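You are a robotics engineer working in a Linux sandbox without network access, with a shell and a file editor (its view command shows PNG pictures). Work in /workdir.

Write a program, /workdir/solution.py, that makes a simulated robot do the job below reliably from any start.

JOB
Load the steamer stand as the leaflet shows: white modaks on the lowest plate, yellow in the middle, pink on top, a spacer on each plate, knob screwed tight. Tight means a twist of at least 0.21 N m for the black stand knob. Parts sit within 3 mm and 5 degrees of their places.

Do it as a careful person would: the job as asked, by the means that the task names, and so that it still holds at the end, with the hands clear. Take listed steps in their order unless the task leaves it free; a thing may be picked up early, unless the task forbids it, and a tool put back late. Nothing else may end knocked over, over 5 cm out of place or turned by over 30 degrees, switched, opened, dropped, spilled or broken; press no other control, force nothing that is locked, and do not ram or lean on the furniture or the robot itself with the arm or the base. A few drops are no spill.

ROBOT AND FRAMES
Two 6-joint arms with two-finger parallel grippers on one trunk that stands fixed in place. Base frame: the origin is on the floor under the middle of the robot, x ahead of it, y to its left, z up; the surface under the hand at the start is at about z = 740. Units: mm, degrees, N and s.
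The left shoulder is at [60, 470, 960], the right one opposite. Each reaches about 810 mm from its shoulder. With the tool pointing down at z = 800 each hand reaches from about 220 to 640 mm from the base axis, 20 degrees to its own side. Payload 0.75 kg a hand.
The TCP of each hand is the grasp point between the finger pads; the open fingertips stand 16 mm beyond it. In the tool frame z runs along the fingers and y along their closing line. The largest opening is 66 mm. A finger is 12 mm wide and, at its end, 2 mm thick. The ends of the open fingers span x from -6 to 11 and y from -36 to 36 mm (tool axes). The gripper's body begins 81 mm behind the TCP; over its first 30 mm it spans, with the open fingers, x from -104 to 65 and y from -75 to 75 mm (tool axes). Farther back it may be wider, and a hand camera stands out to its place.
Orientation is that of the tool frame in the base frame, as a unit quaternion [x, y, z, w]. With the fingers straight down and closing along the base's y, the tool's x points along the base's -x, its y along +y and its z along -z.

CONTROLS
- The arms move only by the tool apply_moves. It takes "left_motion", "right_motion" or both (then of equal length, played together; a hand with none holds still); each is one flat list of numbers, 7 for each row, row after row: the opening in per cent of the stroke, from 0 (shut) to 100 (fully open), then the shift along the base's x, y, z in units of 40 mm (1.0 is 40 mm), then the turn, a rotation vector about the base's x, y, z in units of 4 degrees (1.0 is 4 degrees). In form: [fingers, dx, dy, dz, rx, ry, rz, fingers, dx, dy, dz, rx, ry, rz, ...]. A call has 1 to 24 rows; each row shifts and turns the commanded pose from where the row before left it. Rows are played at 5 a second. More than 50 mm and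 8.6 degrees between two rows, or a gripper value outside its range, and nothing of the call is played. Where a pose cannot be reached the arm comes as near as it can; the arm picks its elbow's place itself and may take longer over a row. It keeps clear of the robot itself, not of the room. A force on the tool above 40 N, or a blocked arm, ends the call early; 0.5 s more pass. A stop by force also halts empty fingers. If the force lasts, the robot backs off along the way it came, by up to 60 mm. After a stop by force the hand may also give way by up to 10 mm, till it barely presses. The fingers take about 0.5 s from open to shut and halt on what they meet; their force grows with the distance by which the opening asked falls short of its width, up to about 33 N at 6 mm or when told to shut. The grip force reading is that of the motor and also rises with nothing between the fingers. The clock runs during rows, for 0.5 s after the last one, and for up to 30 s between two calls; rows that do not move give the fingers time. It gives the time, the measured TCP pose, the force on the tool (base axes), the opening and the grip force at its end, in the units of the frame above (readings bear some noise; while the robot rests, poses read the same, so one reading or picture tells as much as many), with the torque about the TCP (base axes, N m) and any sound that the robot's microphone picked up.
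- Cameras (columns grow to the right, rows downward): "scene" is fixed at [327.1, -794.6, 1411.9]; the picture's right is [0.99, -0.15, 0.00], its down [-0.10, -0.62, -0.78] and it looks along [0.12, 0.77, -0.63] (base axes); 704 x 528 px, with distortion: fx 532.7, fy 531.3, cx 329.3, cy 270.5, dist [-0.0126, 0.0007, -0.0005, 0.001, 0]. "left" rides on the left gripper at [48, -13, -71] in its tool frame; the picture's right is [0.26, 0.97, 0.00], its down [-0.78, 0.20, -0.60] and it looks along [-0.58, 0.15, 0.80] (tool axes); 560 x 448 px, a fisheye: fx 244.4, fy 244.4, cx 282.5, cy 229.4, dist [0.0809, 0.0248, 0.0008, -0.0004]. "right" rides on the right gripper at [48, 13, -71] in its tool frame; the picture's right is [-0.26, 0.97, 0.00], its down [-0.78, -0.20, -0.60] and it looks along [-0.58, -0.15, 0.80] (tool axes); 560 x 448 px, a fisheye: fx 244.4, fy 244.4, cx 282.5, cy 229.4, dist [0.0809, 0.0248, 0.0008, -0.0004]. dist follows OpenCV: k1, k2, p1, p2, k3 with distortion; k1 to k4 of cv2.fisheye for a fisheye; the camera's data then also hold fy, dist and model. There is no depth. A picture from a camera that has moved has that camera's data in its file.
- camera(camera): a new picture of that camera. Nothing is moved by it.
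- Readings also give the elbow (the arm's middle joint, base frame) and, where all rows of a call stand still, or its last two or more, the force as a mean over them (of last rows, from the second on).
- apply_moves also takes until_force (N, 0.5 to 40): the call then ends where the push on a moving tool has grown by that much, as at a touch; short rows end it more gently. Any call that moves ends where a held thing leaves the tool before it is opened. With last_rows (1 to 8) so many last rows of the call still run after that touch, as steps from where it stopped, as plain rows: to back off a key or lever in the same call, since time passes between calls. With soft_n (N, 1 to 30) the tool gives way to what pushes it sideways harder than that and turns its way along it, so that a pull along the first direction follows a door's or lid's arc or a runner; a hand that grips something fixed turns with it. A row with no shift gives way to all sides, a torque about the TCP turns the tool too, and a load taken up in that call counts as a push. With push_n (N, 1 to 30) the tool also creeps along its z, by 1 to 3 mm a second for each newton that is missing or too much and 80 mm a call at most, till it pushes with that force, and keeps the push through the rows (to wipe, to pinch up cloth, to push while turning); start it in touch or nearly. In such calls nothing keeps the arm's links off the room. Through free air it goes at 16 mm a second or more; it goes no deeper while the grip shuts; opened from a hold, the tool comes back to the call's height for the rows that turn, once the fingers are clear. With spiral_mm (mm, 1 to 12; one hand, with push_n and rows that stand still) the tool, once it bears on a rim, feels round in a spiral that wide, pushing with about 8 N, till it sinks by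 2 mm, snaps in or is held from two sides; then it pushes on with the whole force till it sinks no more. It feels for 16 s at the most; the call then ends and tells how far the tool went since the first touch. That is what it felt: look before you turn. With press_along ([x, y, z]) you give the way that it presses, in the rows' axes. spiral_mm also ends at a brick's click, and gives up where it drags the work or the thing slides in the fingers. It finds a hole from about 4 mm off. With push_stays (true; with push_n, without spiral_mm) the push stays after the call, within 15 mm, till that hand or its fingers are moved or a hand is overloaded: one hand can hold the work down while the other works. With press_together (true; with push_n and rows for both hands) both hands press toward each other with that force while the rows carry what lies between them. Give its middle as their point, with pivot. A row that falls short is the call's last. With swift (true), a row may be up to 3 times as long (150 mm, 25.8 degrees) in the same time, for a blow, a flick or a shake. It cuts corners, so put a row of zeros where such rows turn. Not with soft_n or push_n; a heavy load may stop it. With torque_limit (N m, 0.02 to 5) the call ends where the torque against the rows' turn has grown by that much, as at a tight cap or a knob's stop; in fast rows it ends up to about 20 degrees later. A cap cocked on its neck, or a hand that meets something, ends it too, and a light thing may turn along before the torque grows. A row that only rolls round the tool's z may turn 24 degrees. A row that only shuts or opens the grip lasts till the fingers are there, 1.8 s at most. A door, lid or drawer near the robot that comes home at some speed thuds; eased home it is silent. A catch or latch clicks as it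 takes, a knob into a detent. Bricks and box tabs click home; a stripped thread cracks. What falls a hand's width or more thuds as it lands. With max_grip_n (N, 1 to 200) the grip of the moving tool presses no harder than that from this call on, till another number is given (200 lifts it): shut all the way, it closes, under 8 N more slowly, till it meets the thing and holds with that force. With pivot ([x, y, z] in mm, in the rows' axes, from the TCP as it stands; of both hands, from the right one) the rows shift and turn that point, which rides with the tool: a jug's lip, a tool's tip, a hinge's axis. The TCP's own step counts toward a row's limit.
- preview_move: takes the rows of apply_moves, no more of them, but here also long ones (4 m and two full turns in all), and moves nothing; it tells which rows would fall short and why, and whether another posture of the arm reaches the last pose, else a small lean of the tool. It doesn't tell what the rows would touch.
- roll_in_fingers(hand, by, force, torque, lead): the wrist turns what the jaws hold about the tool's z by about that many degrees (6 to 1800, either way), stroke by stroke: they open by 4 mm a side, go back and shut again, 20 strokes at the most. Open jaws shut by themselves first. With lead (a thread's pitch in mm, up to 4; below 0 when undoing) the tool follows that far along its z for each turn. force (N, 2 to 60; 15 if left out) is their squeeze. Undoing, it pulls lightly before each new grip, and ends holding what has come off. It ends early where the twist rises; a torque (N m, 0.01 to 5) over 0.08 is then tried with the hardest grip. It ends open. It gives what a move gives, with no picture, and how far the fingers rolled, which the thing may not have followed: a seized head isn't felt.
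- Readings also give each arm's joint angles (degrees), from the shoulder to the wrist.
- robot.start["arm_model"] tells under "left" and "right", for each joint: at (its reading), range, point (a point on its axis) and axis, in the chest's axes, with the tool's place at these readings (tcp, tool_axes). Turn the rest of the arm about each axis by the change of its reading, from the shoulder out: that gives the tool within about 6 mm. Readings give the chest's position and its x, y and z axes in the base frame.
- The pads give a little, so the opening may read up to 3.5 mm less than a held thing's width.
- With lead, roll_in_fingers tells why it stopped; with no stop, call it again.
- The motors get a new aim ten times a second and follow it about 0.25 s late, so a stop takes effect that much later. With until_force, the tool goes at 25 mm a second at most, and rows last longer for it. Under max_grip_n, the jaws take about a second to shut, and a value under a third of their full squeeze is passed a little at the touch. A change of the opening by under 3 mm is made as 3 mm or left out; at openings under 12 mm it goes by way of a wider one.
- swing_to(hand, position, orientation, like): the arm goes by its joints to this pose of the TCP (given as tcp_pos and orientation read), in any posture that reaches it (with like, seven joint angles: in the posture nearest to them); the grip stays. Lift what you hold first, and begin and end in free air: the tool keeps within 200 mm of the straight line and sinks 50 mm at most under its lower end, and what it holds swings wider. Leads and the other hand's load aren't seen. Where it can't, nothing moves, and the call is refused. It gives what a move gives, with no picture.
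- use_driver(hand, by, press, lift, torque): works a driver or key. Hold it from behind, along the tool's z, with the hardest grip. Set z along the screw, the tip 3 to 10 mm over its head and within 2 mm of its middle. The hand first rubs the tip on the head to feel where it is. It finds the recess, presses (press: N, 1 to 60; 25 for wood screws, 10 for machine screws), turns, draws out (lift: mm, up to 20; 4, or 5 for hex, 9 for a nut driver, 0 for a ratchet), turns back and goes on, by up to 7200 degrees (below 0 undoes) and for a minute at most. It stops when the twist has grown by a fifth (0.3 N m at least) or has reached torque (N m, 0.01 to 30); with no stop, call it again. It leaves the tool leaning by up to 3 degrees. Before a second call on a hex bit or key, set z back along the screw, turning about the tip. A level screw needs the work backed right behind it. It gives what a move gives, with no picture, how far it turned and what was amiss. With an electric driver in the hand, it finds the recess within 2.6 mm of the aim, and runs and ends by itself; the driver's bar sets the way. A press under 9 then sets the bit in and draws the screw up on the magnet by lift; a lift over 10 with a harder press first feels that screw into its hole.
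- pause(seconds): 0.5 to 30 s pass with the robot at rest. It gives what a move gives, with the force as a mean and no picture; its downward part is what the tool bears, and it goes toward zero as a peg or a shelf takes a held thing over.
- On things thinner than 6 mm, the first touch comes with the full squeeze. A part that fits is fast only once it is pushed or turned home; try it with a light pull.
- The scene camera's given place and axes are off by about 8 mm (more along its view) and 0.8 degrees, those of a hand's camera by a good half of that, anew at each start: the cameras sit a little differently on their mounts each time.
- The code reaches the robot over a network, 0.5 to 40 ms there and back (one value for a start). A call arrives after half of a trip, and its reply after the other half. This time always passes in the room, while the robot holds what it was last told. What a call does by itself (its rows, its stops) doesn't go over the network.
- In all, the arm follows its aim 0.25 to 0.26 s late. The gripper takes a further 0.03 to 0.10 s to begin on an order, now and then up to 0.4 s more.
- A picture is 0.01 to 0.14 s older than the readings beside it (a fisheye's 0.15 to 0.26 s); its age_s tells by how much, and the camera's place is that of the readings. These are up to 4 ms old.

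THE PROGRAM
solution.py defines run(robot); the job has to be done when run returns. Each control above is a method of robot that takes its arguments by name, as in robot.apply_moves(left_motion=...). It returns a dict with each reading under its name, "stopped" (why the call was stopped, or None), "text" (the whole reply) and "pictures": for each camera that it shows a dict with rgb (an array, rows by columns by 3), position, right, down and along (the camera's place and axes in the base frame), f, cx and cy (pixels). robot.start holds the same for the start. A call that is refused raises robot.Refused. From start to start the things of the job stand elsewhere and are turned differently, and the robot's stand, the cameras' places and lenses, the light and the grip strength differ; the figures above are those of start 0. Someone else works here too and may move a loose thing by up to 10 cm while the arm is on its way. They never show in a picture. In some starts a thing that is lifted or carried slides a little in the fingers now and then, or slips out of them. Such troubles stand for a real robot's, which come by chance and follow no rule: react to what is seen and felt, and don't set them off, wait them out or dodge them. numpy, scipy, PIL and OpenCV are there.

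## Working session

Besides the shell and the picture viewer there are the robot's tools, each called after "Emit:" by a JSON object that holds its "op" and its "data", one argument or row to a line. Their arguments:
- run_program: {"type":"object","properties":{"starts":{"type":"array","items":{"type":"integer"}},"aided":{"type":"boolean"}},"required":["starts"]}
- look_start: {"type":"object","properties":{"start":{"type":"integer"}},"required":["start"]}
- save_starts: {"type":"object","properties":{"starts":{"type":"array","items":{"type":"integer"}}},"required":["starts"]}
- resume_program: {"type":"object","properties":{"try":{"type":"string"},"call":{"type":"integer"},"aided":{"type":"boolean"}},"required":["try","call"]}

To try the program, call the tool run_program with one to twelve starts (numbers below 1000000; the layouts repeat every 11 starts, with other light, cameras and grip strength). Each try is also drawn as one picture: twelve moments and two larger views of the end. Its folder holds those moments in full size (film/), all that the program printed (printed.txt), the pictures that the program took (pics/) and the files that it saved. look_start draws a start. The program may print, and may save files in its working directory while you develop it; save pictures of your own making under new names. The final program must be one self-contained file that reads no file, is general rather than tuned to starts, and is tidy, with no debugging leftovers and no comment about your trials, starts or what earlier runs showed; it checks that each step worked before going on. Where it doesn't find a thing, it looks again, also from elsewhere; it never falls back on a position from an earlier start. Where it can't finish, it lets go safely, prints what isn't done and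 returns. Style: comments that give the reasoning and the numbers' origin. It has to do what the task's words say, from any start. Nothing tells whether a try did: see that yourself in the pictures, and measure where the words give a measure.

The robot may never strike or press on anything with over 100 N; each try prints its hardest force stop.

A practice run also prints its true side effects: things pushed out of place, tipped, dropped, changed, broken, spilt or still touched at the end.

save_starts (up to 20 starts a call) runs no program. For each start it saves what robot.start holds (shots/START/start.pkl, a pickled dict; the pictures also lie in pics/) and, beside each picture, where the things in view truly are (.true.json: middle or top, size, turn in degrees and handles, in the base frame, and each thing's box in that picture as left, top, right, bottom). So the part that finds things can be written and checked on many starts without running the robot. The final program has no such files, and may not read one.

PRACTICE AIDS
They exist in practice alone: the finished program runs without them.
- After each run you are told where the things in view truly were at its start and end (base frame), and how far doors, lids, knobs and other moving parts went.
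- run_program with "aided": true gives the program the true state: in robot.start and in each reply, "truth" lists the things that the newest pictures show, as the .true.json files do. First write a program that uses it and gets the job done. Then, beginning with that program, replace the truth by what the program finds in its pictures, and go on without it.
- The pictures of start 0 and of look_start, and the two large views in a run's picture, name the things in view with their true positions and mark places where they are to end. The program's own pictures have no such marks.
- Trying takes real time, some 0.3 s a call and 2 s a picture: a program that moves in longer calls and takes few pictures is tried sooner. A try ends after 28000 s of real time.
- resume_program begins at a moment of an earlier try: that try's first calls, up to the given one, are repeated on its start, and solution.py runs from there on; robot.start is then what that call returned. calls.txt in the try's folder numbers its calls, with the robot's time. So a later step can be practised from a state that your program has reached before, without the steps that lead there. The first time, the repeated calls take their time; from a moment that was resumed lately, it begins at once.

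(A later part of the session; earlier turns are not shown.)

```bash
cd /workdir && cat src/g_job.py
```

```text
# ------------------------------------------------------------------- the job

class Grip:
    """How a part is taken: the place on its axis at height waist comes to the point pad of the
    tool, with the jaws that far open; shut with that force, they then read about width."""

    def __init__(self, waist, pad, opening, width, weight, force=200):
        self.waist, self.pad = waist * UP, np.array(pad, float)
        self.opening, self.width, self.weight, self.force = opening, width, weight, force

    def tcp(self, p, R):
        return p + self.waist - R @ self.pad


# Hub and spacer are gripped from the side, at a slant that leaves the rod free above them. The
# knob has to lie on the tool's axis to be turned. A modak dents from 7 N on; it is taken
# by its belly and in the middle of the pads, lest they squeeze it out.
SLANT = 52.
GRIPS = {PLATE: Grip(14, (5.9, 0, 7.1), 38, 21, .1), SPACER: Grip(15, (5.9, 0, 7.1), 40, 21, .06),
         KNOB: Grip(11, (0, 0, 10), 50, 32, .02),
         **{kind: Grip(14.5, (2.5, 0, 8), 54, 33, .03, 5) for kind in MODAKS}}

# Where both arms reach all they need to: the left one the rod's top, upright, and the right one
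# the far cups, which it does best when they lie to both sides of its line to the rod.
WORKPLACE = np.array([310., -8., TABLE])
CUP_YAW = bearing(WORKPLACE - SHOULDER['right']) + 50
TWIST = .3     # N m beyond the wrist's friction: the 0.21 asked for, and room for the reading's noise
HOVER = 48.    # a carried part clears the modaks' tips
NARROW = 47.   # the jaws' opening round a modak between its neighbours on a plate


def from_segment(p, a, b):
    return norm((p - a - np.clip((p - a) @ (b - a) / max((b - a) @ (b - a), 1), 0, 1) * (b - a))[:2])


class Job(Room):

    def ways(self, arm, kind, p, tilts, headings=range(0, 360, 10), rise=HOVER, without=(), opening=None):
        """(hardship, heading, tilt) of each workable way to hold a part at p, the easiest first."""
        grip, found = GRIPS[kind], []
        shape, columns = hand_shape(arm.side, opening or grip.opening), self.columns(*without)
        for heading, tilt in itertools.product(headings, tilts):
            R = pointing(heading, tilt)
            cost = hardship(arm, grip.tcp(p, R), R, rise, shape, columns)
            if cost < 1:
                found.append((cost + .02 * abs(wrap(heading - bearing(p - SHOULDER[arm.side]))) / 90, heading, tilt))
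        return sorted(found)

    def side_ways(self, thing):
        """The hub grips best on its flats, which lie every 30 degrees from between the cups."""
        headings = bearing(thing.R[:, 0]) + np.arange(15, 375, 30 if thing.kind is PLATE else 10)
        return self.ways(self.left, thing.kind, thing.p, [0 if thing.kind is KNOB else SLANT], headings,
                         without=[thing])

    # ---- taking and setting down

    def sight(self, arm, thing, off):
        """Looks at a part that stands within off mm of where it is thought to be."""
        view = arm.look()
        fit = refit(view, thing.kind, thing.p, thing.R, spread(off, off, 1.5, .5, .5, 5), off + 3)
        if not fit:
            raise Trouble(f'the {thing.kind.name} is not where it was')
        thing.p, thing.R = fit.pose()
        return view

    def check_hold(self, arm):
        """Measures how the part lies in the fingers now. They flatten a modak from 37 mm on."""
        view, (p, R), kind = arm.look(), arm.pose(), arm.held.kind
        fit = refit(view, kind, p + R @ arm.hold[0], R @ arm.hold[1], spread(.8, .3, .8, 1.5, 2, 3, axes=R), 6,
                    R @ np.diag([1, min(arm.opening / 37, 1), 1]) @ R.T)
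        if not fit or arm.opening < GRIPS[kind].width - 6:
            raise Trouble(f'the {kind.name} is not in the fingers as it should be')
        arm.hold = fit.in_tool()
        return view

    def carried(self, arm):
        p, R = arm.pose()
        return p + R @ arm.hold[0]

    def holding(self, arm, p, R):
        """The tool pose near R at which the held part stands upright at p."""
        R = turn(np.cross(R @ arm.hold[1][:, 2], UP) / DEG) @ R
        return p - R @ arm.hold[0], R

    def take(self, arm, thing, R):
        grip = GRIPS[thing.kind]
        arm.fingers(grip.opening if thing in self.loose else NARROW, 3, max_grip_n=200)
        self.go(arm, grip.tcp(thing.p, R) + HOVER * UP, R)
        self.sight(arm, thing, 6)
        arm.line(grip.tcp(thing.p, R) + 5 * UP, R, 15)
        for _ in range(3):
            arm.settle(grip.tcp(thing.p, R), R, (1.2, 1.2, 1.2, 2.5), grip.pad, 4)
            self.sight(arm, thing, 1.5)
            miss = arm.miss(grip.tcp(thing.p, R), R, grip.pad)
            if norm(miss[:2]) < 2 and abs(miss[2]) < 2:
                break
        else:
            raise Trouble(f'the hand does not get to the {thing.kind.name}')
        if abs(arm.fingers(0, 7, max_grip_n=grip.force) - grip.width) > 5:
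            raise Trouble(f'the fingers did not shut on the {thing.kind.name}')
        p, R = arm.pose()
        arm.held, arm.hold, arm.payload = thing, ((thing.p - p) @ R * [1, 0, 1], R.T @ thing.R), grip.weight
        arm.origin = thing.p, R, self.loose if thing in self.loose else self.loaded
        arm.origin[2].remove(thing)
        arm.line(p + HOVER * UP, R, 15)
        self.check_hold(arm)

    def let_go(self, arm, where, opening):
        thing = arm.held
        thing.p, thing.R, thing.checked = self.carried(arm), arm.pose()[1] @ arm.hold[1], False
        where.append(thing)
        arm.held, arm.payload = None, 0.
        arm.fingers(opening, 5)
        return thing

    def free_place(self, arm, kind, near, keep_clear):
        """The bare place on the table that is nearest to near and easy to reach."""
        places = [np.array([x, y, TABLE]) for x in range(300, 760, 20) for y in range(-560, 580, 20)]
        for p in sorted(places, key=lambda p: norm(p - near)):
            if (norm((p - SHOULDER[arm.side])[:2]) < 640 and keep_clear(p, kind)
                    and all(norm((p - other.p)[:2]) > kind.radius + other.kind.radius + 14 for other in self.loose)):
                rim = p + ring(kind.radius + 8, 0, 24)
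                bare = np.any([view.shows(rim) & (sample(view.colours['table'], view.project(rim)) > .5)
                               for view in self.overviews], 0)
                if np.all(bare | (norm((rim - near)[:, :2]) < kind.radius + 15)):
                    yield p

    def set_aside(self, arm, near, keep_clear):
        kind = arm.held.kind
        for p in self.free_place(arm, kind, near, keep_clear):
            ways = self.ways(arm, kind, p, [0 if kind is KNOB else SLANT])
            if ways and ways[0][0] < .3:
                break
        else:
            raise Trouble(f'there is no free place for the {kind.name}')
        self.set_down(arm, p, pointing(*ways[0][1:]), self.loose)

    def set_down(self, arm, p, R, where):
        self.go(arm, *self.holding(arm, p + HOVER * UP, R), 15)
        arm.line(*self.holding(arm, p + 4 * UP, R), 15)
        arm.sink((arm.pose()[0] - self.holding(arm, p, R)[0])[2] + 1)
        thing = self.let_go(arm, where, GRIPS[arm.held.kind].opening)
        arm.line(arm.pose()[0] + HOVER * UP)
        self.sight(arm, thing, 3)

    def recover(self):
        """After a mishap: puts back what is still held, draws the hands clear and looks round. What
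        has slipped out over its place on the stand counts as there till a look tells."""
        for arm in self.arms:
            if arm.pose()[0][2] > self.OVERVIEW_HEIGHT - 15 and not arm.held:
                continue
            rod = min((norm(((self.carried(arm) if arm.held else arm.pose()[0]) - stand.p)[:2])
                       for stand in self.all(STAND)), default=np.inf)
            if arm.held and arm.fingers(0, 3) < GRIPS[arm.held.kind].width - 6:
                self.let_go(arm, self.loaded if rod < (70 if arm.held.kind in MODAKS else 8) else [], NARROW)
            elif not arm.held:
                arm.fingers(max(arm.opening, NARROW))
            p = arm.pose()[0]
            arm.line(at_height(p, max(p[2] + 20, ROD_TOP + 50)) if rod < 25 else p + 40 * UP, speed=10, free=False)
            if arm.held:
                self.set_down(arm, *arm.origin)
            self.search(arm)
            self.park(arm)

    # ---- the stand

    def bring_stand(self):
        """Clears its way, then slides the stand by its rod to where both arms reach it."""
        arm, stand = self.right, self.find(self.right, STAND)[0]

        def keep_clear(p, kind):
            return (from_segment(p, stand.p, WORKPLACE) > STAND.radius + kind.radius + 12
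                    and norm((p - WORKPLACE)[:2]) > PLATE.radius + kind.radius + 25)

        for thing in [thing for thing in self.loose if thing.kind in (PLATE, SPACER, KNOB)]:
            if not keep_clear(thing.p, thing.kind):
                ways, was = self.side_ways(thing), thing.p
                if not ways:
                    raise Trouble(f'the {thing.kind.name} is out of reach')
                self.take(self.left, thing, pointing(*ways[0][1:]))
                self.set_aside(self.left, was, keep_clear)
                self.park(self.left)

        def pose(p, swing, back=0.):
            heading = bearing(p - SHOULDER['right']) + swing
            return at_height(p, BOSS_TOP + 32) - (back + 2) * toward(heading), pointing(heading, SLANT)

        shape, columns = hand_shape('right', 66), self.columns(stand)
        swing = min(range(-60, 61, 5), key=lambda swing: max(
            hardship(arm, *pose(p, swing, back), 0, shape, columns)
            for p in np.linspace(stand.p, WORKPLACE, 6) for back in (0, 50)))
        arm.fingers(66, 3, max_grip_n=200)
        p, R = pose(stand.p, swing, 50)
        self.go(arm, p + 50 * UP, R)
        self.sight(arm, stand, 6)
        arm.line(*pose(stand.p, swing, 50))
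        arm.line(*pose(stand.p, swing), 15)
        if abs(arm.fingers(0, 6) - 2 * ROD_RADIUS) > 3:
            raise Trouble('the fingers did not shut on the rod')
        # The hand trails its aim under the foot's friction; what is missing is added next time.
        rod, lead = np.array([-2 * np.cos(SLANT * DEG), 0, 2 * np.sin(SLANT * DEG)]), np.zeros(3)
        for _ in range(4):
            p, R = pose(WORKPLACE + lead, swing)
            arm.line(p, R, 8, free=False)
            p, R = arm.pose()
            stand.p = at_height(p + R @ rod, TABLE)
            lead = WORKPLACE + lead - stand.p
            if norm(WORKPLACE - stand.p) < 7:
                break
        arm.fingers(66)
        arm.line(pose(stand.p, swing, 50)[0] + 50 * UP)
        self.sight(arm, stand, 6)
        self.park(arm)

    def count(self, kind):
        return sum(thing.kind is kind for thing in self.loaded)

    def seat(self):
        """The height at which the next part comes to rest on the rod."""
        return BOSS_TOP + sum(thing.kind.height for thing in self.loaded if thing.kind not in MODAKS)

    def locate_rod(self, R):
        """Where the rod stands, from views to both sides of it with the hand turned as for threading."""
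        arm, stand, ahead, sights = self.left, self.all(STAND)[0], unit(at_height(R[:, 2], 0)), []
        for side, back in (35, 10), (0, 10), (-35, 10), (-20, 30), (20, 30):
            self.go(arm, at_height(stand.p, ROD_TOP + 35) + side * np.cross(UP, ahead) - back * ahead, R, 15)
            sights += filter(None, [sight_rod(arm.look(), stand.p, max(self.seat() + 3, ROD_TOP - 80))])
            if len(sights) >= 3:
                normals, offsets = map(np.array, zip(*sights))
                place = np.linalg.lstsq(normals, offsets, rcond=None)[0]
                if np.abs(normals @ place - offsets).max() < .6:
                    stand.p = at_height(place, TABLE)
                    return stand.p
        raise Trouble('the rod is not where it was')

    def put_on_rod(self, kind):
        arm, seat, options = self.left, self.seat(), []
        self.find(arm, kind)
        stand = self.find(arm, STAND)[0]
        downs = self.ways(arm, kind, at_height(stand.p, seat), [SLANT], range(0, 360, 5), ROD_TOP + 25 - seat,
                          [stand] + [thing for thing in self.loaded if thing.kind not in MODAKS])
        for thing in self.all(kind):
            for (cost, heading, _), (more, final, _) in itertools.product(self.side_ways(thing), downs):
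                askew = wrap(bearing(thing.R[:, 0]) + final - heading - CUP_YAW, 90) if kind is PLATE else 0
                options.append((cost + more + (askew / 12) ** 2 + norm(thing.p - stand.p) / 1000,
                                thing, pointing(heading, SLANT), pointing(final, SLANT)))
        if not options:
            raise Trouble(f'no {kind.name} is within reach')
        _, thing, up, R = min(options, key=lambda option: option[0])
        rod = self.locate_rod(R)
        self.take(arm, thing, up)

        def at(z):
            return self.holding(arm, at_height(rod, z), R)

        def place():
            return self.carried(arm)

        # Pictures tell distances worst along the line of sight, so further tries shift along it.
        self.go(arm, *at(ROD_TOP + 25))
        for shift in 0, 2, -4, 2:
            self.check_hold(arm)
            rod = rod + shift * unit(at_height(R[:, 2], 0))
            arm.line(*at(ROD_TOP + 4), 8)
            arm.settle(*at(ROD_TOP + 3.5), (.5, 1.5, .8, 3), arm.hold[0], 10)
            arm.sink(9)
            for depth, wiggle in (14, .6), (24, 1.5):
                if place()[2] > ROD_TOP - 14:
                    arm.sink(depth, wiggle)
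            if place()[2] < ROD_TOP - 14:
                break
            arm.sink(place()[2] - ROD_TOP - 15)
        else:
            raise Trouble(f'the {kind.name} does not go on the rod')
        rod = place()
        arm.line(*at(max(ROD_TOP - 60, seat + 4)), 10, free=False)
        self.check_hold(arm)
        arm.line(*at(seat + 4), 12, free=False)
        arm.sink(place()[2] - seat + 4)
        if place()[2] > seat + 2.5:
            arm.sink(20, 1.)
        if place()[2] > seat + 2.5:
            raise Trouble(f'the {kind.name} sticks on the rod')
        self.let_go(arm, self.loaded, GRIPS[kind].opening)
        arm.line(arm.pose()[0] - 50 * R[:, 2] + 20 * UP, R)
        self.see_seated(thing)

    def see_seated(self, thing):
        p = at_height(self.all(STAND)[0].p, self.seat() - thing.kind.height)
        fit = refit(self.left.look(), thing.kind, p, rz(bearing(thing.R[:, 0])), spread(3, 3, 1.5, .5, .5, 8), 8)
        if fit and abs(fit.pose()[0][2] - p[2]) < 4:
            (thing.p, thing.R), thing.checked = fit.pose(), True
        return thing.checked

    def thread(self, kind, level):
        """Sees to it that the plate or the spacer of this level sits on the rod."""
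        if self.count(kind) < level:
            self.put_on_rod(kind)
        thing = self.loaded[-1]
        for swing in 0, 25, -25:
            if not thing.checked:
                p = at_height(self.all(STAND)[0].p, self.seat() + 45)
                heading = bearing(p - SHOULDER['left']) + swing
                self.go(self.left, p - 40 * toward(heading), pointing(heading, 35), 15)
                self.see_seated(thing)
        if not thing.checked:
            self.loaded.pop()
            raise Trouble(f'the {kind.name} does not sit on the rod')
        if kind is SPACER:
            self.park(self.left)

    # ---- modaks

    def top_plate(self):
        return [thing for thing in self.loaded if thing.kind is PLATE][-1]

    def see_plate(self, view, off):
        """Measures the top plate anew; what lies on it goes along."""
        plate = self.top_plate()
        for off in off, 5:
            fit = refit(view, PLATE, plate.p, plate.R, spread(off, off, off, .7, .7, off), off + 3)
            if fit:
                break
        else:
            raise Trouble('the plate is not where it was')
        p, R = fit.pose()
        for thing in self.loaded[self.loaded.index(plate) + 1:]:
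            thing.p = p + R @ ((thing.p - plate.p) @ plate.R)
        plate.p, plate.R = p, R

    def cup_error(self, modak, cup):
        plate = self.top_plate()
        return norm(((modak.p - plate.p) @ plate.R - cup)[:2])

    def modak_ways(self, kind, p, without, opening):
        """For each tilt of the hand, the easiest way to hold a modak at p."""
        plate = self.top_plate()
        without = without + [thing for thing in self.loaded if thing.kind is PLATE or thing.p[2] < plate.p[2]]
        return {tilt: way for tilt in (-10, 0, 10, 20, 30, 40) for way in
                self.ways(self.right, kind, p, [tilt], range(0, 360, 6), HOVER, without, opening)[:1]}

    def modak_move(self, kind, placed, slack):
        """The next modak to carry, the hand's turn at both ends, and its cup. The hand keeps its
        tilt, so that the modak stays upright; far ones on the tray need much tilt, which the rod
        allows at two cups only. So all four are shared out at once, and one that is placed already
        may have to make way. The far cups come first."""
        plate = self.top_plate()
        things = placed + (self.find(self.right, kind) if len(placed) < len(CUPS) else [])
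        cups = sorted(CUPS, key=lambda cup: -norm(plate.p + plate.R @ cup - SHOULDER['right']))
        sitting = [[thing for thing in placed if self.cup_error(thing, cup) < 2 * kind.radius] for cup in cups]
        ups = [self.modak_ways(kind, thing.p, [thing], NARROW if thing in placed else None) for thing in things]
        downs = [self.modak_ways(kind, plate.p + plate.R @ cup, there, NARROW) for cup, there in zip(cups, sitting)]
        costs, moves = np.full((len(cups), len(things)), 9.), {}
        for (i, cup), (k, thing) in itertools.product(enumerate(cups), enumerate(things)):
            if thing in placed and self.cup_error(thing, cup) < slack:
                costs[i, k] = -1
                continue
            for tilt in ups[k].keys() & downs[i].keys():
                cost = ups[k][tilt][0] + downs[i][tilt][0] + tilt / 400 + (thing not in sitting[i])
                if cost < costs[i, k]:
                    costs[i, k] = cost
                    if sitting[i] in ([], [thing]):
                        moves[i, k] = thing, pointing(*ups[k][tilt][1:]), pointing(*downs[i][tilt][1:]), cup
        for pair in zip(*linear_sum_assignment(costs)):
            if pair in moves:
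                return moves[pair]
        raise Trouble(f'no {kind.name} is within reach')

    def see_modak(self, view, thing, off):
        """Measures a modak on the top plate, which the same view has just measured."""
        plate = self.top_plate()
        p = plate.p + plate.R @ at_height((thing.p - plate.p) @ plate.R, PLATE_FACE)
        fit = refit(view, thing.kind, p, plate.R, spread(off, off, .2, .3, .3, 10, axes=plate.R), off + 2)
        if fit and fit.share > .35 and fit.seen > .7:
            thing.p, thing.R = fit.pose()
            thing.checked = True
        return thing.checked

    def carry_modak(self, thing, up, R, cup):
        arm, plate = self.right, self.top_plate()

        def at(rise):
            return self.holding(arm, plate.p + plate.R @ cup + rise * UP, R)

        self.take(arm, thing, up)
        self.go(arm, *at(HOVER), 15)
        self.see_plate(self.check_hold(arm), 4)
        arm.line(*at(6), 12)
        self.see_plate(self.check_hold(arm), 1.5)
        arm.settle(*at(2.5), (.7, 1.2, 1.5, 3), arm.hold[0], 6)
        arm.nudge(*at(0), (.7, 1.2, 1.5, 3), arm.hold[0], False)
        self.let_go(arm, self.loaded, NARROW)
        arm.line(arm.pose()[0] + HOVER * UP, R, 15)
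        view = arm.look()
        self.see_plate(view, 2)
        self.see_modak(view, thing, 3)

    def check_modak(self, thing):
        """Looks for a modak on the plate from up to three sides, and forgets it if it is not there."""
        arm = self.right
        arm.fingers(66, 3)
        for _, heading, tilt in sorted(self.modak_ways(thing.kind, thing.p, [thing], None).values())[:3]:
            R = pointing(heading, tilt)
            self.go(arm, GRIPS[thing.kind].tcp(thing.p, R) + HOVER * UP, R, 15)
            view = arm.look()
            self.see_plate(view, 4)
            if self.see_modak(view, thing, 3) or self.see_modak(view, thing, 15):
                return
        self.loaded.remove(thing)
        raise Trouble(f'a {thing.kind.name} is not in its cup')

    def fill(self, kind):
        """Fills the cups of the top plate and mends what sits askew. The slack keeps clear of the
        3 mm that are allowed by more than a measurement may be off."""
        for slack in [1.9] * 8 + [2.5] * 6:
            placed = [thing for thing in self.loaded if thing.kind is kind]
            for thing in placed:
                if not thing.checked:
                    self.check_modak(thing)
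            if all(any(self.cup_error(thing, cup) < slack for thing in placed) for cup in CUPS):
                return self.park(self.right)
            self.carry_modak(*self.modak_move(kind, placed, slack))
        raise Trouble(f'a {kind.name} does not stay in its place')

    # ---- the knob

    def over_rod(self):
        """The left hand's turn for work on the knob: upright, with its last joint in mid range."""
        return pointing(bearing(self.top_plate().p - SHOULDER['left']), 0)

    def set_knob(self):
        """Sets the knob on the rod, where it drops by 6 mm before its thread begins."""
        if self.count(KNOB):
            return
        arm, plate, R = self.left, self.top_plate(), self.over_rod()
        ways = [(way, knob) for knob in self.find(arm, KNOB) for way in self.side_ways(knob)]
        if not ways:
            raise Trouble('the knob is out of reach')
        way, knob = min(ways, key=lambda option: option[0])
        self.take(arm, knob, pointing(*way[1:]))

        def at(z):
            return self.holding(arm, at_height(plate.p, z), R)

        self.go(arm, *at(ROD_TOP + 15), 12)
        self.see_plate(self.check_hold(arm), 3)
        for _ in range(4):
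            arm.line(*at(ROD_TOP + 4), 8)
            self.see_plate(self.check_hold(arm), 1)
            arm.settle(*at(ROD_TOP + 3.5), (.5, 1.5, .8, 3), arm.hold[0], 12)
            arm.sink(10)
            if self.carried(arm)[2] > ROD_TOP - 4.5:
                arm.sink(10, 1.)
            if self.carried(arm)[2] < ROD_TOP - 3:
                self.let_go(arm, self.loaded, GRIPS[KNOB].opening)
                return arm.sink(-15)
            arm.sink(self.carried(arm)[2] - ROD_TOP - 12)
        raise Trouble('the knob does not go on the rod')

    def knob_height(self):
        """How far the knob is above the top spacer, seen from above it."""
        arm, plate, R = self.left, self.top_plate(), self.over_rod()
        self.go(arm, at_height(plate.p, ROD_TOP + 45), R, 12)
        view, seat = arm.look(), PLATE.height + SPACER.height
        self.see_plate(view, 5)
        fit = refit(view, KNOB, plate.p + plate.R @ [0, 0, seat + 4], plate.R, spread(.2, .2, 6, .3, .3, .3), 8)
        if not fit:
            self.loaded.pop()
            raise Trouble('the knob is not on the rod')
        return ((fit.pose()[0] - plate.p) @ plate.R)[2] - seat

    def stroke(self, idle):
        """Grips the knob and turns it by 300 degrees, or till it is tight; tells which. idle
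        gathers the twists read while it runs freely, which are the wrist's own friction. Once the
        twist rises it goes on in small steps and presses harder, so that the stand stays put."""
        arm = self.left
        if abs(arm.fingers(0, 5) - GRIPS[KNOB].width) > 4:
            raise Trouble('the fingers did not shut on the knob')
        stance, step, press, tight = arm.q - arm.sag(arm.q), 100, .7, False
        while arm.q[5] < 145 and not tight:
            stopped = arm.roll(min(arm.q[5] + step, 150), 8, stance + [0, press, 0, 0, 0, 0],
                               **({'torque_limit': .15} if step > 5 else {}))
            if arm.opening < GRIPS[KNOB].width - 5:
                raise Trouble('the knob has left the fingers')
            if not stopped and step > 5:
                idle.append(arm.reply['left_moment'][2])
            twist = arm.reply['left_moment'][2] - np.median(idle)
            tight = twist > TWIST
            step, press = (4, min(press + .04, 1.6)) if stopped or twist > .06 else (100, .7)
        arm.roll(arm.q[5], 8, stance)
        arm.fingers(44, 3)
        return tight

    def tighten(self):
        """The last joint turns the knob while the others hold their place: roll_in_fingers lets the
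        soft arm sink with each stroke. The grip is low enough for the knob's whole way down."""
        arm, R, idle = self.left, self.over_rod(), [.12]
        arm.fingers(44, 3, max_grip_n=200)
        self.knob_height()
        p = GRIPS[KNOB].tcp(at_height(self.top_plate().p, self.seat() - KNOB.height + 2), R)
        arm.line(p + 5 * UP, R, 12)
        for _ in range(14):
            arm.roll(-150, 20, arm.q - arm.sag(arm.q))
            arm.settle(p, rz(-arm.miss(p, R)[5]) @ R, (1., 2., 1., 20), GRIPS[KNOB].pad, 5)
            if self.stroke(idle):
                break
        else:
            raise Trouble('the knob does not get tight')
        arm.line(arm.pose()[0] + 35 * UP, speed=12, free=False)
        if self.knob_height() > 3:
            raise Trouble('the knob is stuck above the spacer')
        self.park(arm)

    def screw_knob(self):
        self.set_knob()
        self.tighten()

    # ---- the whole job

    def attempt(self, step, *arguments):
        """Each step goes by what is known to be done, so it can be taken up again after a mishap."""
        for tries in range(8):
            try:
                if tries:
                    self.recover()
                return step(*arguments)
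            except Trouble as trouble:
                last = trouble
        raise last

    def steps(self):
        """What is to do, in the leaflet's order."""
        yield 'looking round', self.survey
        yield 'bringing the stand within reach', self.bring_stand
        for level, kind in enumerate(MODAKS, 1):
            yield f'plate {level}', self.thread, PLATE, level
            yield f'spacer {level}', self.thread, SPACER, level
            yield f'the {kind.name}s', self.fill, kind
        yield 'the knob', self.screw_knob
```

```bash
cd /workdir && cat src/a_geom.py src/b_arm.py
```

```text
import functools
import heapq
import itertools
import time

import cv2
import numpy as np
from scipy.linalg import block_diag
from scipy.ndimage import map_coordinates
from scipy.optimize import linear_sum_assignment
from scipy.spatial.transform import Rotation

DEG = np.pi / 180
UP = np.array([0., 0., 1.])
TABLE = 740.


class Trouble(Exception):
    """A step that cannot be finished; the text says why."""


# ---------------------------------------------------------------- geometry

def rx(a):
    c, s = np.cos(a * DEG), np.sin(a * DEG)
    return np.array([[1, 0, 0], [0, c, -s], [0, s, c]])


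def ry(a):
    c, s = np.cos(a * DEG), np.sin(a * DEG)
    return np.array([[c, 0, s], [0, 1, 0], [-s, 0, c]])


def rz(a):
    c, s = np.cos(a * DEG), np.sin(a * DEG)
    return np.array([[c, -s, 0], [s, c, 0], [0, 0, 1]])


def turn(vector):
    """The matrix of a rotation vector in degrees."""
    return cv2.Rodrigues(np.asarray(vector, float) * DEG)[0]


def rotvec(R):
    return Rotation.from_matrix(R).as_rotvec(degrees=True)


def skew(v):
    return np.array([[0, -v[2], v[1]], [v[2], 0, -v[0]], [-v[1], v[0], 0]])


def norm(v):
    return np.linalg.norm(v, axis=-1)


def unit(v):
    return v / np.maximum(norm(v), 1e-9)[..., None]


def wrap(angle, period=360.):
    return (angle + period / 2) % period - period / 2


def bearing(v):
    return np.arctan2(v[1], v[0]) / DEG


def toward(heading):
    return rz(heading)[:, 0]


def lean(R):
    """How far a thing's axis is off the vertical, in degrees."""
    return np.arccos(np.clip(R[2, 2], -1, 1)) / DEG


def at_height(p, z):
    return np.array([p[0], p[1], z], float)


def pointing(heading, tilt, roll=0.):
    """Tool orientation: fingers down, their tips swung out by tilt toward heading."""
    return rz(heading) @ ry(180 - tilt) @ rz(roll)


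def ring(radius, z, n):
    a = np.arange(n) * 2 * np.pi / n
    return np.column_stack([radius * np.cos(a), radius * np.sin(a), np.full(n, float(z))])


# -------------------------------------------------------------- kinematics
# Link lengths and ranges are those of robot.start["arm_model"]. The left arm's
# first, fourth and sixth joints count the other way round.

SHOULDER = {'left': np.array([60., 470., 960.]), 'right': np.array([60., -470., 960.])}
JOINT_SIGN = {'left': np.array([-1, 1, 1, -1, 1, -1.]), 'right': np.ones(6)}
UPPER_ARM, FOREARM, HAND = np.array([59.55, 0., 300.]), 300., 199.8
WRIST_TO_TOOL = np.array([[0, 0, 1], [0, 1, 0], [-1, 0, 0.]])
JOINT_LOW = np.array([-175, -104, 2, -175, -105, -175.])
JOINT_HIGH = np.array([175, 70, 178, 175, 126, 175.])


def chain(side, q):
    """TCP, tool axes, and a point and the axis of each joint, for an ideal arm."""
    R1 = rz(q[0])
    R2 = R1 @ ry(q[1])
    R3 = R2 @ ry(q[2] - 90)
    R4 = R3 @ rx(q[3])
    R5 = R4 @ ry(q[4])
    shoulder = SHOULDER[side]
    elbow = shoulder + R2 @ UPPER_ARM
    wrist = elbow + R3[:, 0] * FOREARM
    return (wrist + R5[:, 0] * HAND, R5 @ rx(q[5]) @ WRIST_TO_TOOL,
            np.array([shoulder, shoulder, elbow, wrist, wrist, wrist]),
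            np.array([UP, R1[:, 1], R1[:, 1], R3[:, 0], R4[:, 1], R5[:, 0]]))


def jacobian(points, axes, at):
    """Shift of the point at (mm) and turn (degrees) for a degree about each axis."""
    return np.vstack([np.cross(axes, at - points).T * DEG, axes.T])


def ideal_joints(side, p, R):
    """Joint angles of an ideal arm for a tool pose, elbow up and wrist bent down; or None."""
    w = p - R[:, 2] * HAND - SHOULDER[side]
    upper = norm(UPPER_ARM)
    c = (w @ w - upper ** 2 - FOREARM ** 2) / (2 * upper * FOREARM)
    if abs(c) > 1:
        return None
    bend, crank = np.arccos(c), np.arctan2(UPPER_ARM[0], UPPER_ARM[2])
    rise = np.arctan2(FOREARM * np.sin(bend), upper + FOREARM * c)
    q1, q2, q3 = bearing(w), (np.arctan2(norm(w[:2]), w[2]) - rise - crank) / DEG, (bend + crank) / DEG
    M = (rz(q1) @ ry(q2 + q3 - 90)).T @ R @ WRIST_TO_TOOL.T
    return np.array([q1, q2, q3, np.arctan2(M[1, 0], -M[2, 0]) / DEG,
                     np.arccos(np.clip(M[0, 0], -1, 1)) / DEG, np.arctan2(M[0, 1], M[0, 2]) / DEG])


def read_joints(side, reply):
    """Joint readings come in tenths of a degree; the TCP and elbow readings sharpen them."""
    q = np.array(reply[side + '_joint angles'])[[0, 1, 3, 4, 5, 6]] * JOINT_SIGN[side]
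    p, R, points, axes = chain(side, q)
    J = jacobian(points, axes, p)
    read_R = Rotation.from_quat(reply[side + '_orientation']).as_matrix()
    rows = [J[:3] / .1, J[3:] / .05, jacobian(points, axes, points[2])[:3] * [1, 1, 0, 0, 0, 0] / .1,
            np.eye(6) / .035]
    gaps = [(reply[side + '_tcp_pos'] - p) / .1, rotvec(read_R @ R.T) / .05,
            (reply[side + '_elbow'] - points[2]) / .1, np.zeros(6)]
    return q + np.linalg.lstsq(np.vstack(rows), np.concatenate(gaps), rcond=None)[0]


class Build:
    """One arm as it really is: x holds the zero errors of its six joints, the shift and tilt of
    its mount, and the shift and turn of its camera on the hand."""

    # Spread of these errors: the hand lies 2 to 6 degrees and a centimetre or two off its
    # readings, the camera about 5 mm and half a degree off its given place.
    SPREAD = np.array([1.5, 1.5, 2, 3, 3, 3, 10, 10, 8, .4, .4, 4, 4, 4, .5, .5, .5])

    def __init__(self, side, start):
        self.side = side
        self.x = np.zeros(len(self.SPREAD))
        p, R = chain(side, read_joints(side, start))[:2]
        picture = start['pictures'][side]
        self.lens_p = (picture['position'] - p) @ R
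        self.lens_R = R.T @ picture_axes(picture)

    def base(self):
        tilt = turn([*self.x[9:11], 0])
        return SHOULDER[self.side] + self.x[6:9] - tilt @ SHOULDER[self.side], tilt

    def chain(self, q):
        p, R, points, axes = chain(self.side, q + self.x[:6])
        shift, tilt = self.base()
        return tilt @ p + shift, tilt @ R, points @ tilt.T + shift, axes @ tilt.T

    def tool(self, q):
        return self.chain(q)[:2]

    def joints(self, p, R):
        """The readings at which the tool truly has this pose, or None."""
        shift, tilt = self.base()
        q = ideal_joints(self.side, (p - shift) @ tilt, tilt.T @ R)
        return None if q is None else q - self.x[:6]

    def lens(self):
        """The camera's pose in the tool frame."""
        return self.lens_p + self.x[11:14], turn(self.x[14:17]) @ self.lens_R

    def camera(self, q):
        """The camera's pose in the room, and how it shifts and turns with each entry of x."""
        p, R, points, axes = self.chain(q)
        lens_p, lens_R = self.lens()
        eye = p + R @ lens_p
        J = np.zeros((6, len(self.x)))
        J[:, :6] = jacobian(points, axes, eye)
        J[:3, 6:9] = np.eye(3)
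        J[:, 9:11] = jacobian(points[:2], np.eye(3)[:2], eye)
        J[:3, 11:14] = J[3:, 14:17] = R
        return eye, R @ lens_R, J


def picture_axes(picture):
    axes = np.column_stack([picture['right'], picture['down'], picture['along']])
    return Rotation.from_matrix(axes).as_matrix()


# ------------------------------------------------------------ moving an arm

class Arm:
    """Moves one arm to true poses in spite of its soft joints and their friction.

    A joint moves only once its command leads it by the friction's dead band, on top of the sag
    under gravity. So each joint's command leads in the way it has to go, and at the end of a
    move falls back to the middle of the band, where the joint stays put.
    """

    BAND = np.array([.25, .7, .4, .16, .16, .28])      # degrees of lag in a slow move
    SCATTER = np.array([.1, .12, .25, .17, .17, .2])   # how far from its aim a joint then stops
    STROKE = 66.

    def __init__(self, robot, side):
        self.robot, self.side = robot, side
        self.build = Build(side, robot.start)
        self.grip = 100.
        self.payload = 0.
        # The part in the fingers, its pose in the tool frame, and where and how it was taken.
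        self.held = self.hold = self.origin = None
        self.bias = np.zeros(6)
        self.command, self.adrift = None, True
        self.note(robot.start)

    def note(self, reply):
        self.reply = reply
        self.q = read_joints(self.side, reply)
        self.opening = reply[self.side + '_opening']
        return reply

    def pose(self):
        return self.build.tool(self.q)

    def sag(self, q):
        """Degrees that each joint hangs below its command: lever arms times stiffness."""
        p, _, points, axes = chain(self.side, q)
        elbow, wrist, tip = (np.cross(at - points, -UP) @ axes.T for at in (points[2], points[3], p))
        own = np.array([0, 2.2 * elbow[1, 1] + 1.43 * tip[1, 1], 1.95 * wrist[2, 2],
                        2.4 * tip[3, 3], 2.4 * tip[4, 4], 0])
        return (own + self.payload * np.array([0, 2.2, 3, 8, 8, 0]) * np.diag(tip)) / 1000 - self.bias

    def anchor(self):
        """Rows are steps from a commanded pose that is never reported: set it outright."""
        self.command, self.adrift = chain(self.side, self.q - self.sag(self.q))[:2], False
        self.note(self.robot.swing_to(
            hand=self.side, position=self.command[0].tolist(),
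            orientation=Rotation.from_matrix(self.command[1]).as_quat().tolist()))

    def play(self, commands, grips=None, **options):
        """Sends joint commands as rows; gives the reason if the robot stopped them."""
        grips = [self.grip] * len(commands) if grips is None else grips
        for first in range(0, len(commands), 24):
            rows = []
            for q, grip in zip(commands[first:first + 24], grips[first:]):
                p, R = chain(self.side, q)[:2]
                rows += [grip, *((p - self.command[0]) / 40), *(rotvec(R @ self.command[1].T) / 4)]
                self.command = p, R
            reply = self.note(self.robot.apply_moves(
                **{self.side + '_motion': [float(v) for v in rows]}, **options))
            if reply['stopped']:
                self.command, self.adrift = chain(self.side, self.q)[:2], True
                return reply['stopped']
        return None

    def follow(self, path, free=True, **options):
        """Leads the joints along a path of readings, one a row. In free air the miss at its end
        is due to the sag alone, and is learned."""
        start, commands, lead = self.q, [], np.zeros(6)
        for before, q in zip([start, *path], path):
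            lead = np.where(np.abs(q - before) > 1e-3, np.sign(q - before), lead)
            commands.append(q - self.sag(q) + lead * self.BAND)
        commands += [commands[-1]] * 2 + [path[-1] - self.sag(path[-1])]
        stopped = self.play(commands, **options)
        if stopped:
            raise Trouble(f'the {self.side} arm was stopped: {stopped}')
        if free and not self.adrift:
            self.bias += .3 * np.abs(lead) * np.clip(path[-1] - self.q, -.6, .6)

    def joints(self, p, R):
        q = self.build.joints(p, R)
        if q is None or np.any(q < JOINT_LOW) or np.any(q > JOINT_HIGH):
            raise Trouble(f'the {self.side} arm cannot reach {np.round(p)}')
        return q

    def paced(self, waypoints, speed):
        """Rows along joint waypoints, speeding up and slowing down gently. A row makes at most
        speed mm and a fifth as many degrees, which leaves room for the lead within its limits."""
        waypoints = np.array(waypoints)
        poses = [chain(self.side, q)[:2] for q in waypoints]
        steps = [max(norm(b[0] - a[0]), 5 * norm(rotvec(b[1] @ a[1].T)), 2.5 * np.abs(v - u).max(), 1e-6)
                 for a, b, u, v in zip(poses, poses[1:], waypoints, waypoints[1:])]
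        length = np.r_[0, np.cumsum(steps)]
        n = int(np.ceil(length[-1] / speed)) + (4 if length[-1] > 4 else 0)
        rate = np.minimum(np.minimum(np.arange(1, n + 1), np.arange(n, 0, -1) - .5), 3.5)
        marks = np.cumsum(rate) / rate.sum() * length[-1]
        return list(np.column_stack([np.interp(marks, length, joint) for joint in waypoints.T]))

    def line(self, p, R=None, speed=25., free=True, **options):
        """Moves the TCP in a straight line."""
        p0, R0 = self.pose()
        swing = np.zeros(3) if R is None else rotvec(R @ R0.T)
        n = int(max(norm(p - p0) / 10, norm(swing) / 3)) + 1
        way = [self.joints(p0 + (p - p0) * k / n, turn(swing * k / n) @ R0) for k in range(1, n + 1)]
        self.follow(self.paced([self.q, *way], speed), free, **options)

    def sweep(self, way, speed=30.):
        """Moves by the joints through the waypoints; for free air only."""
        fine = [q for a, b in zip(way, way[1:]) for q in np.linspace(a, b, int(np.abs(b - a).max() / 4) + 2)[1:]]
        self.follow(self.paced([self.q, *fine], speed))

    def miss(self, p, R, point=np.zeros(3)):
        """How far a point of the tool and the tool's axes are from their places at pose p, R."""
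        now_p, now_R = self.pose()
        return np.r_[p + R @ point - now_p - now_R @ point, rotvec(R @ now_R.T)]

    def nudge(self, p, R, tolerance, point=np.zeros(3), free=True):
        """One small step toward a pose. Each joint that moves adds its scatter, so only the
        set of joints moves that promises the least miss."""
        scale = 1 / np.array(tolerance, float)[[0, 0, 1, 2, 2, 3]]
        now_p, now_R, points, axes = self.build.chain(self.q)
        J = jacobian(points, axes, now_p + now_R @ point) * scale[:, None]
        miss, options = self.miss(p, R, point) * scale, []
        for used in itertools.product([0., 1.], repeat=6):
            A = J * used
            step = np.linalg.solve(A.T @ A + .02 * np.eye(6), A.T @ miss)
            options.append((np.sum((miss - A @ step) ** 2) + .5 * np.sum((A * self.SCATTER) ** 2), step))
        step = min(options[1:], key=lambda option: option[0])[1]
        n = int(norm((J @ step / scale)[:3]) / 2) + 1
        self.follow([self.q + step * k / n for k in range(1, n + 1)], free)

    def settle(self, p, R, tolerance=(.7, 1.5, 1., 2.), point=np.zeros(3), tries=8):
        """Nudges till the miss is within tolerance: mm across, mm in height, degrees of lean,
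        degrees about the vertical."""
        for left in range(tries, -1, -1):
            miss = self.miss(p, R, point)
            if np.all(np.array([norm(miss[:2]), abs(miss[2]), norm(miss[3:5]), abs(miss[5])]) < tolerance):
                return True
            if left:
                self.nudge(p, R, tolerance, point)
        return False

    def sink(self, depth, wiggle=0.):
        """Goes down by the shoulder alone, so that no other joint adds its scatter. A wiggle of
        so many mm, once round in eight rows, keeps the swing and the elbow from sticking, so that
        a funnel can steer the hand."""
        p, _, points, axes = self.build.chain(self.q)
        J, n = jacobian(points, axes, p), 16 if wiggle else int(abs(depth) / 1.5) + 1
        share = np.arange(1, n + 1) / n
        path = np.tile(self.q, (n, 1))
        path[:, 0] += wiggle * np.sin(4 * np.pi * share) / norm(J[:2, 0])
        path[:, 1] -= depth * share / J[2, 1]
        path[:, 2] += wiggle * np.cos(4 * np.pi * share) * (share < 1) / norm(J[:3, 2])
        self.follow(list(path), False)

    def roll(self, to, pace, stance, **options):
        """Turns the last joint alone by pace degrees a row, the others being commanded to stance."""
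        angles = np.linspace(self.q[5], to, int(abs(to - self.q[5]) / pace) + 2)
        return self.play([np.r_[stance[:5], angle] for angle in [*angles, to]], **options)

    def look(self):
        """A picture is a quarter of a second old, so the arm first comes to rest."""
        time.sleep(.4)
        return View(self.robot.camera(camera=self.side)['pictures'][self.side], self.build, self.q, self.opening)

    def fingers(self, width, rows=4, **options):
        """Opens or shuts to this width in mm while the arm rests."""
        self.grip = float(np.clip(100 * width / self.STROKE, 0, 100))
        self.play([self.q - self.sag(self.q)] * rows, **options)
        return self.opening
```

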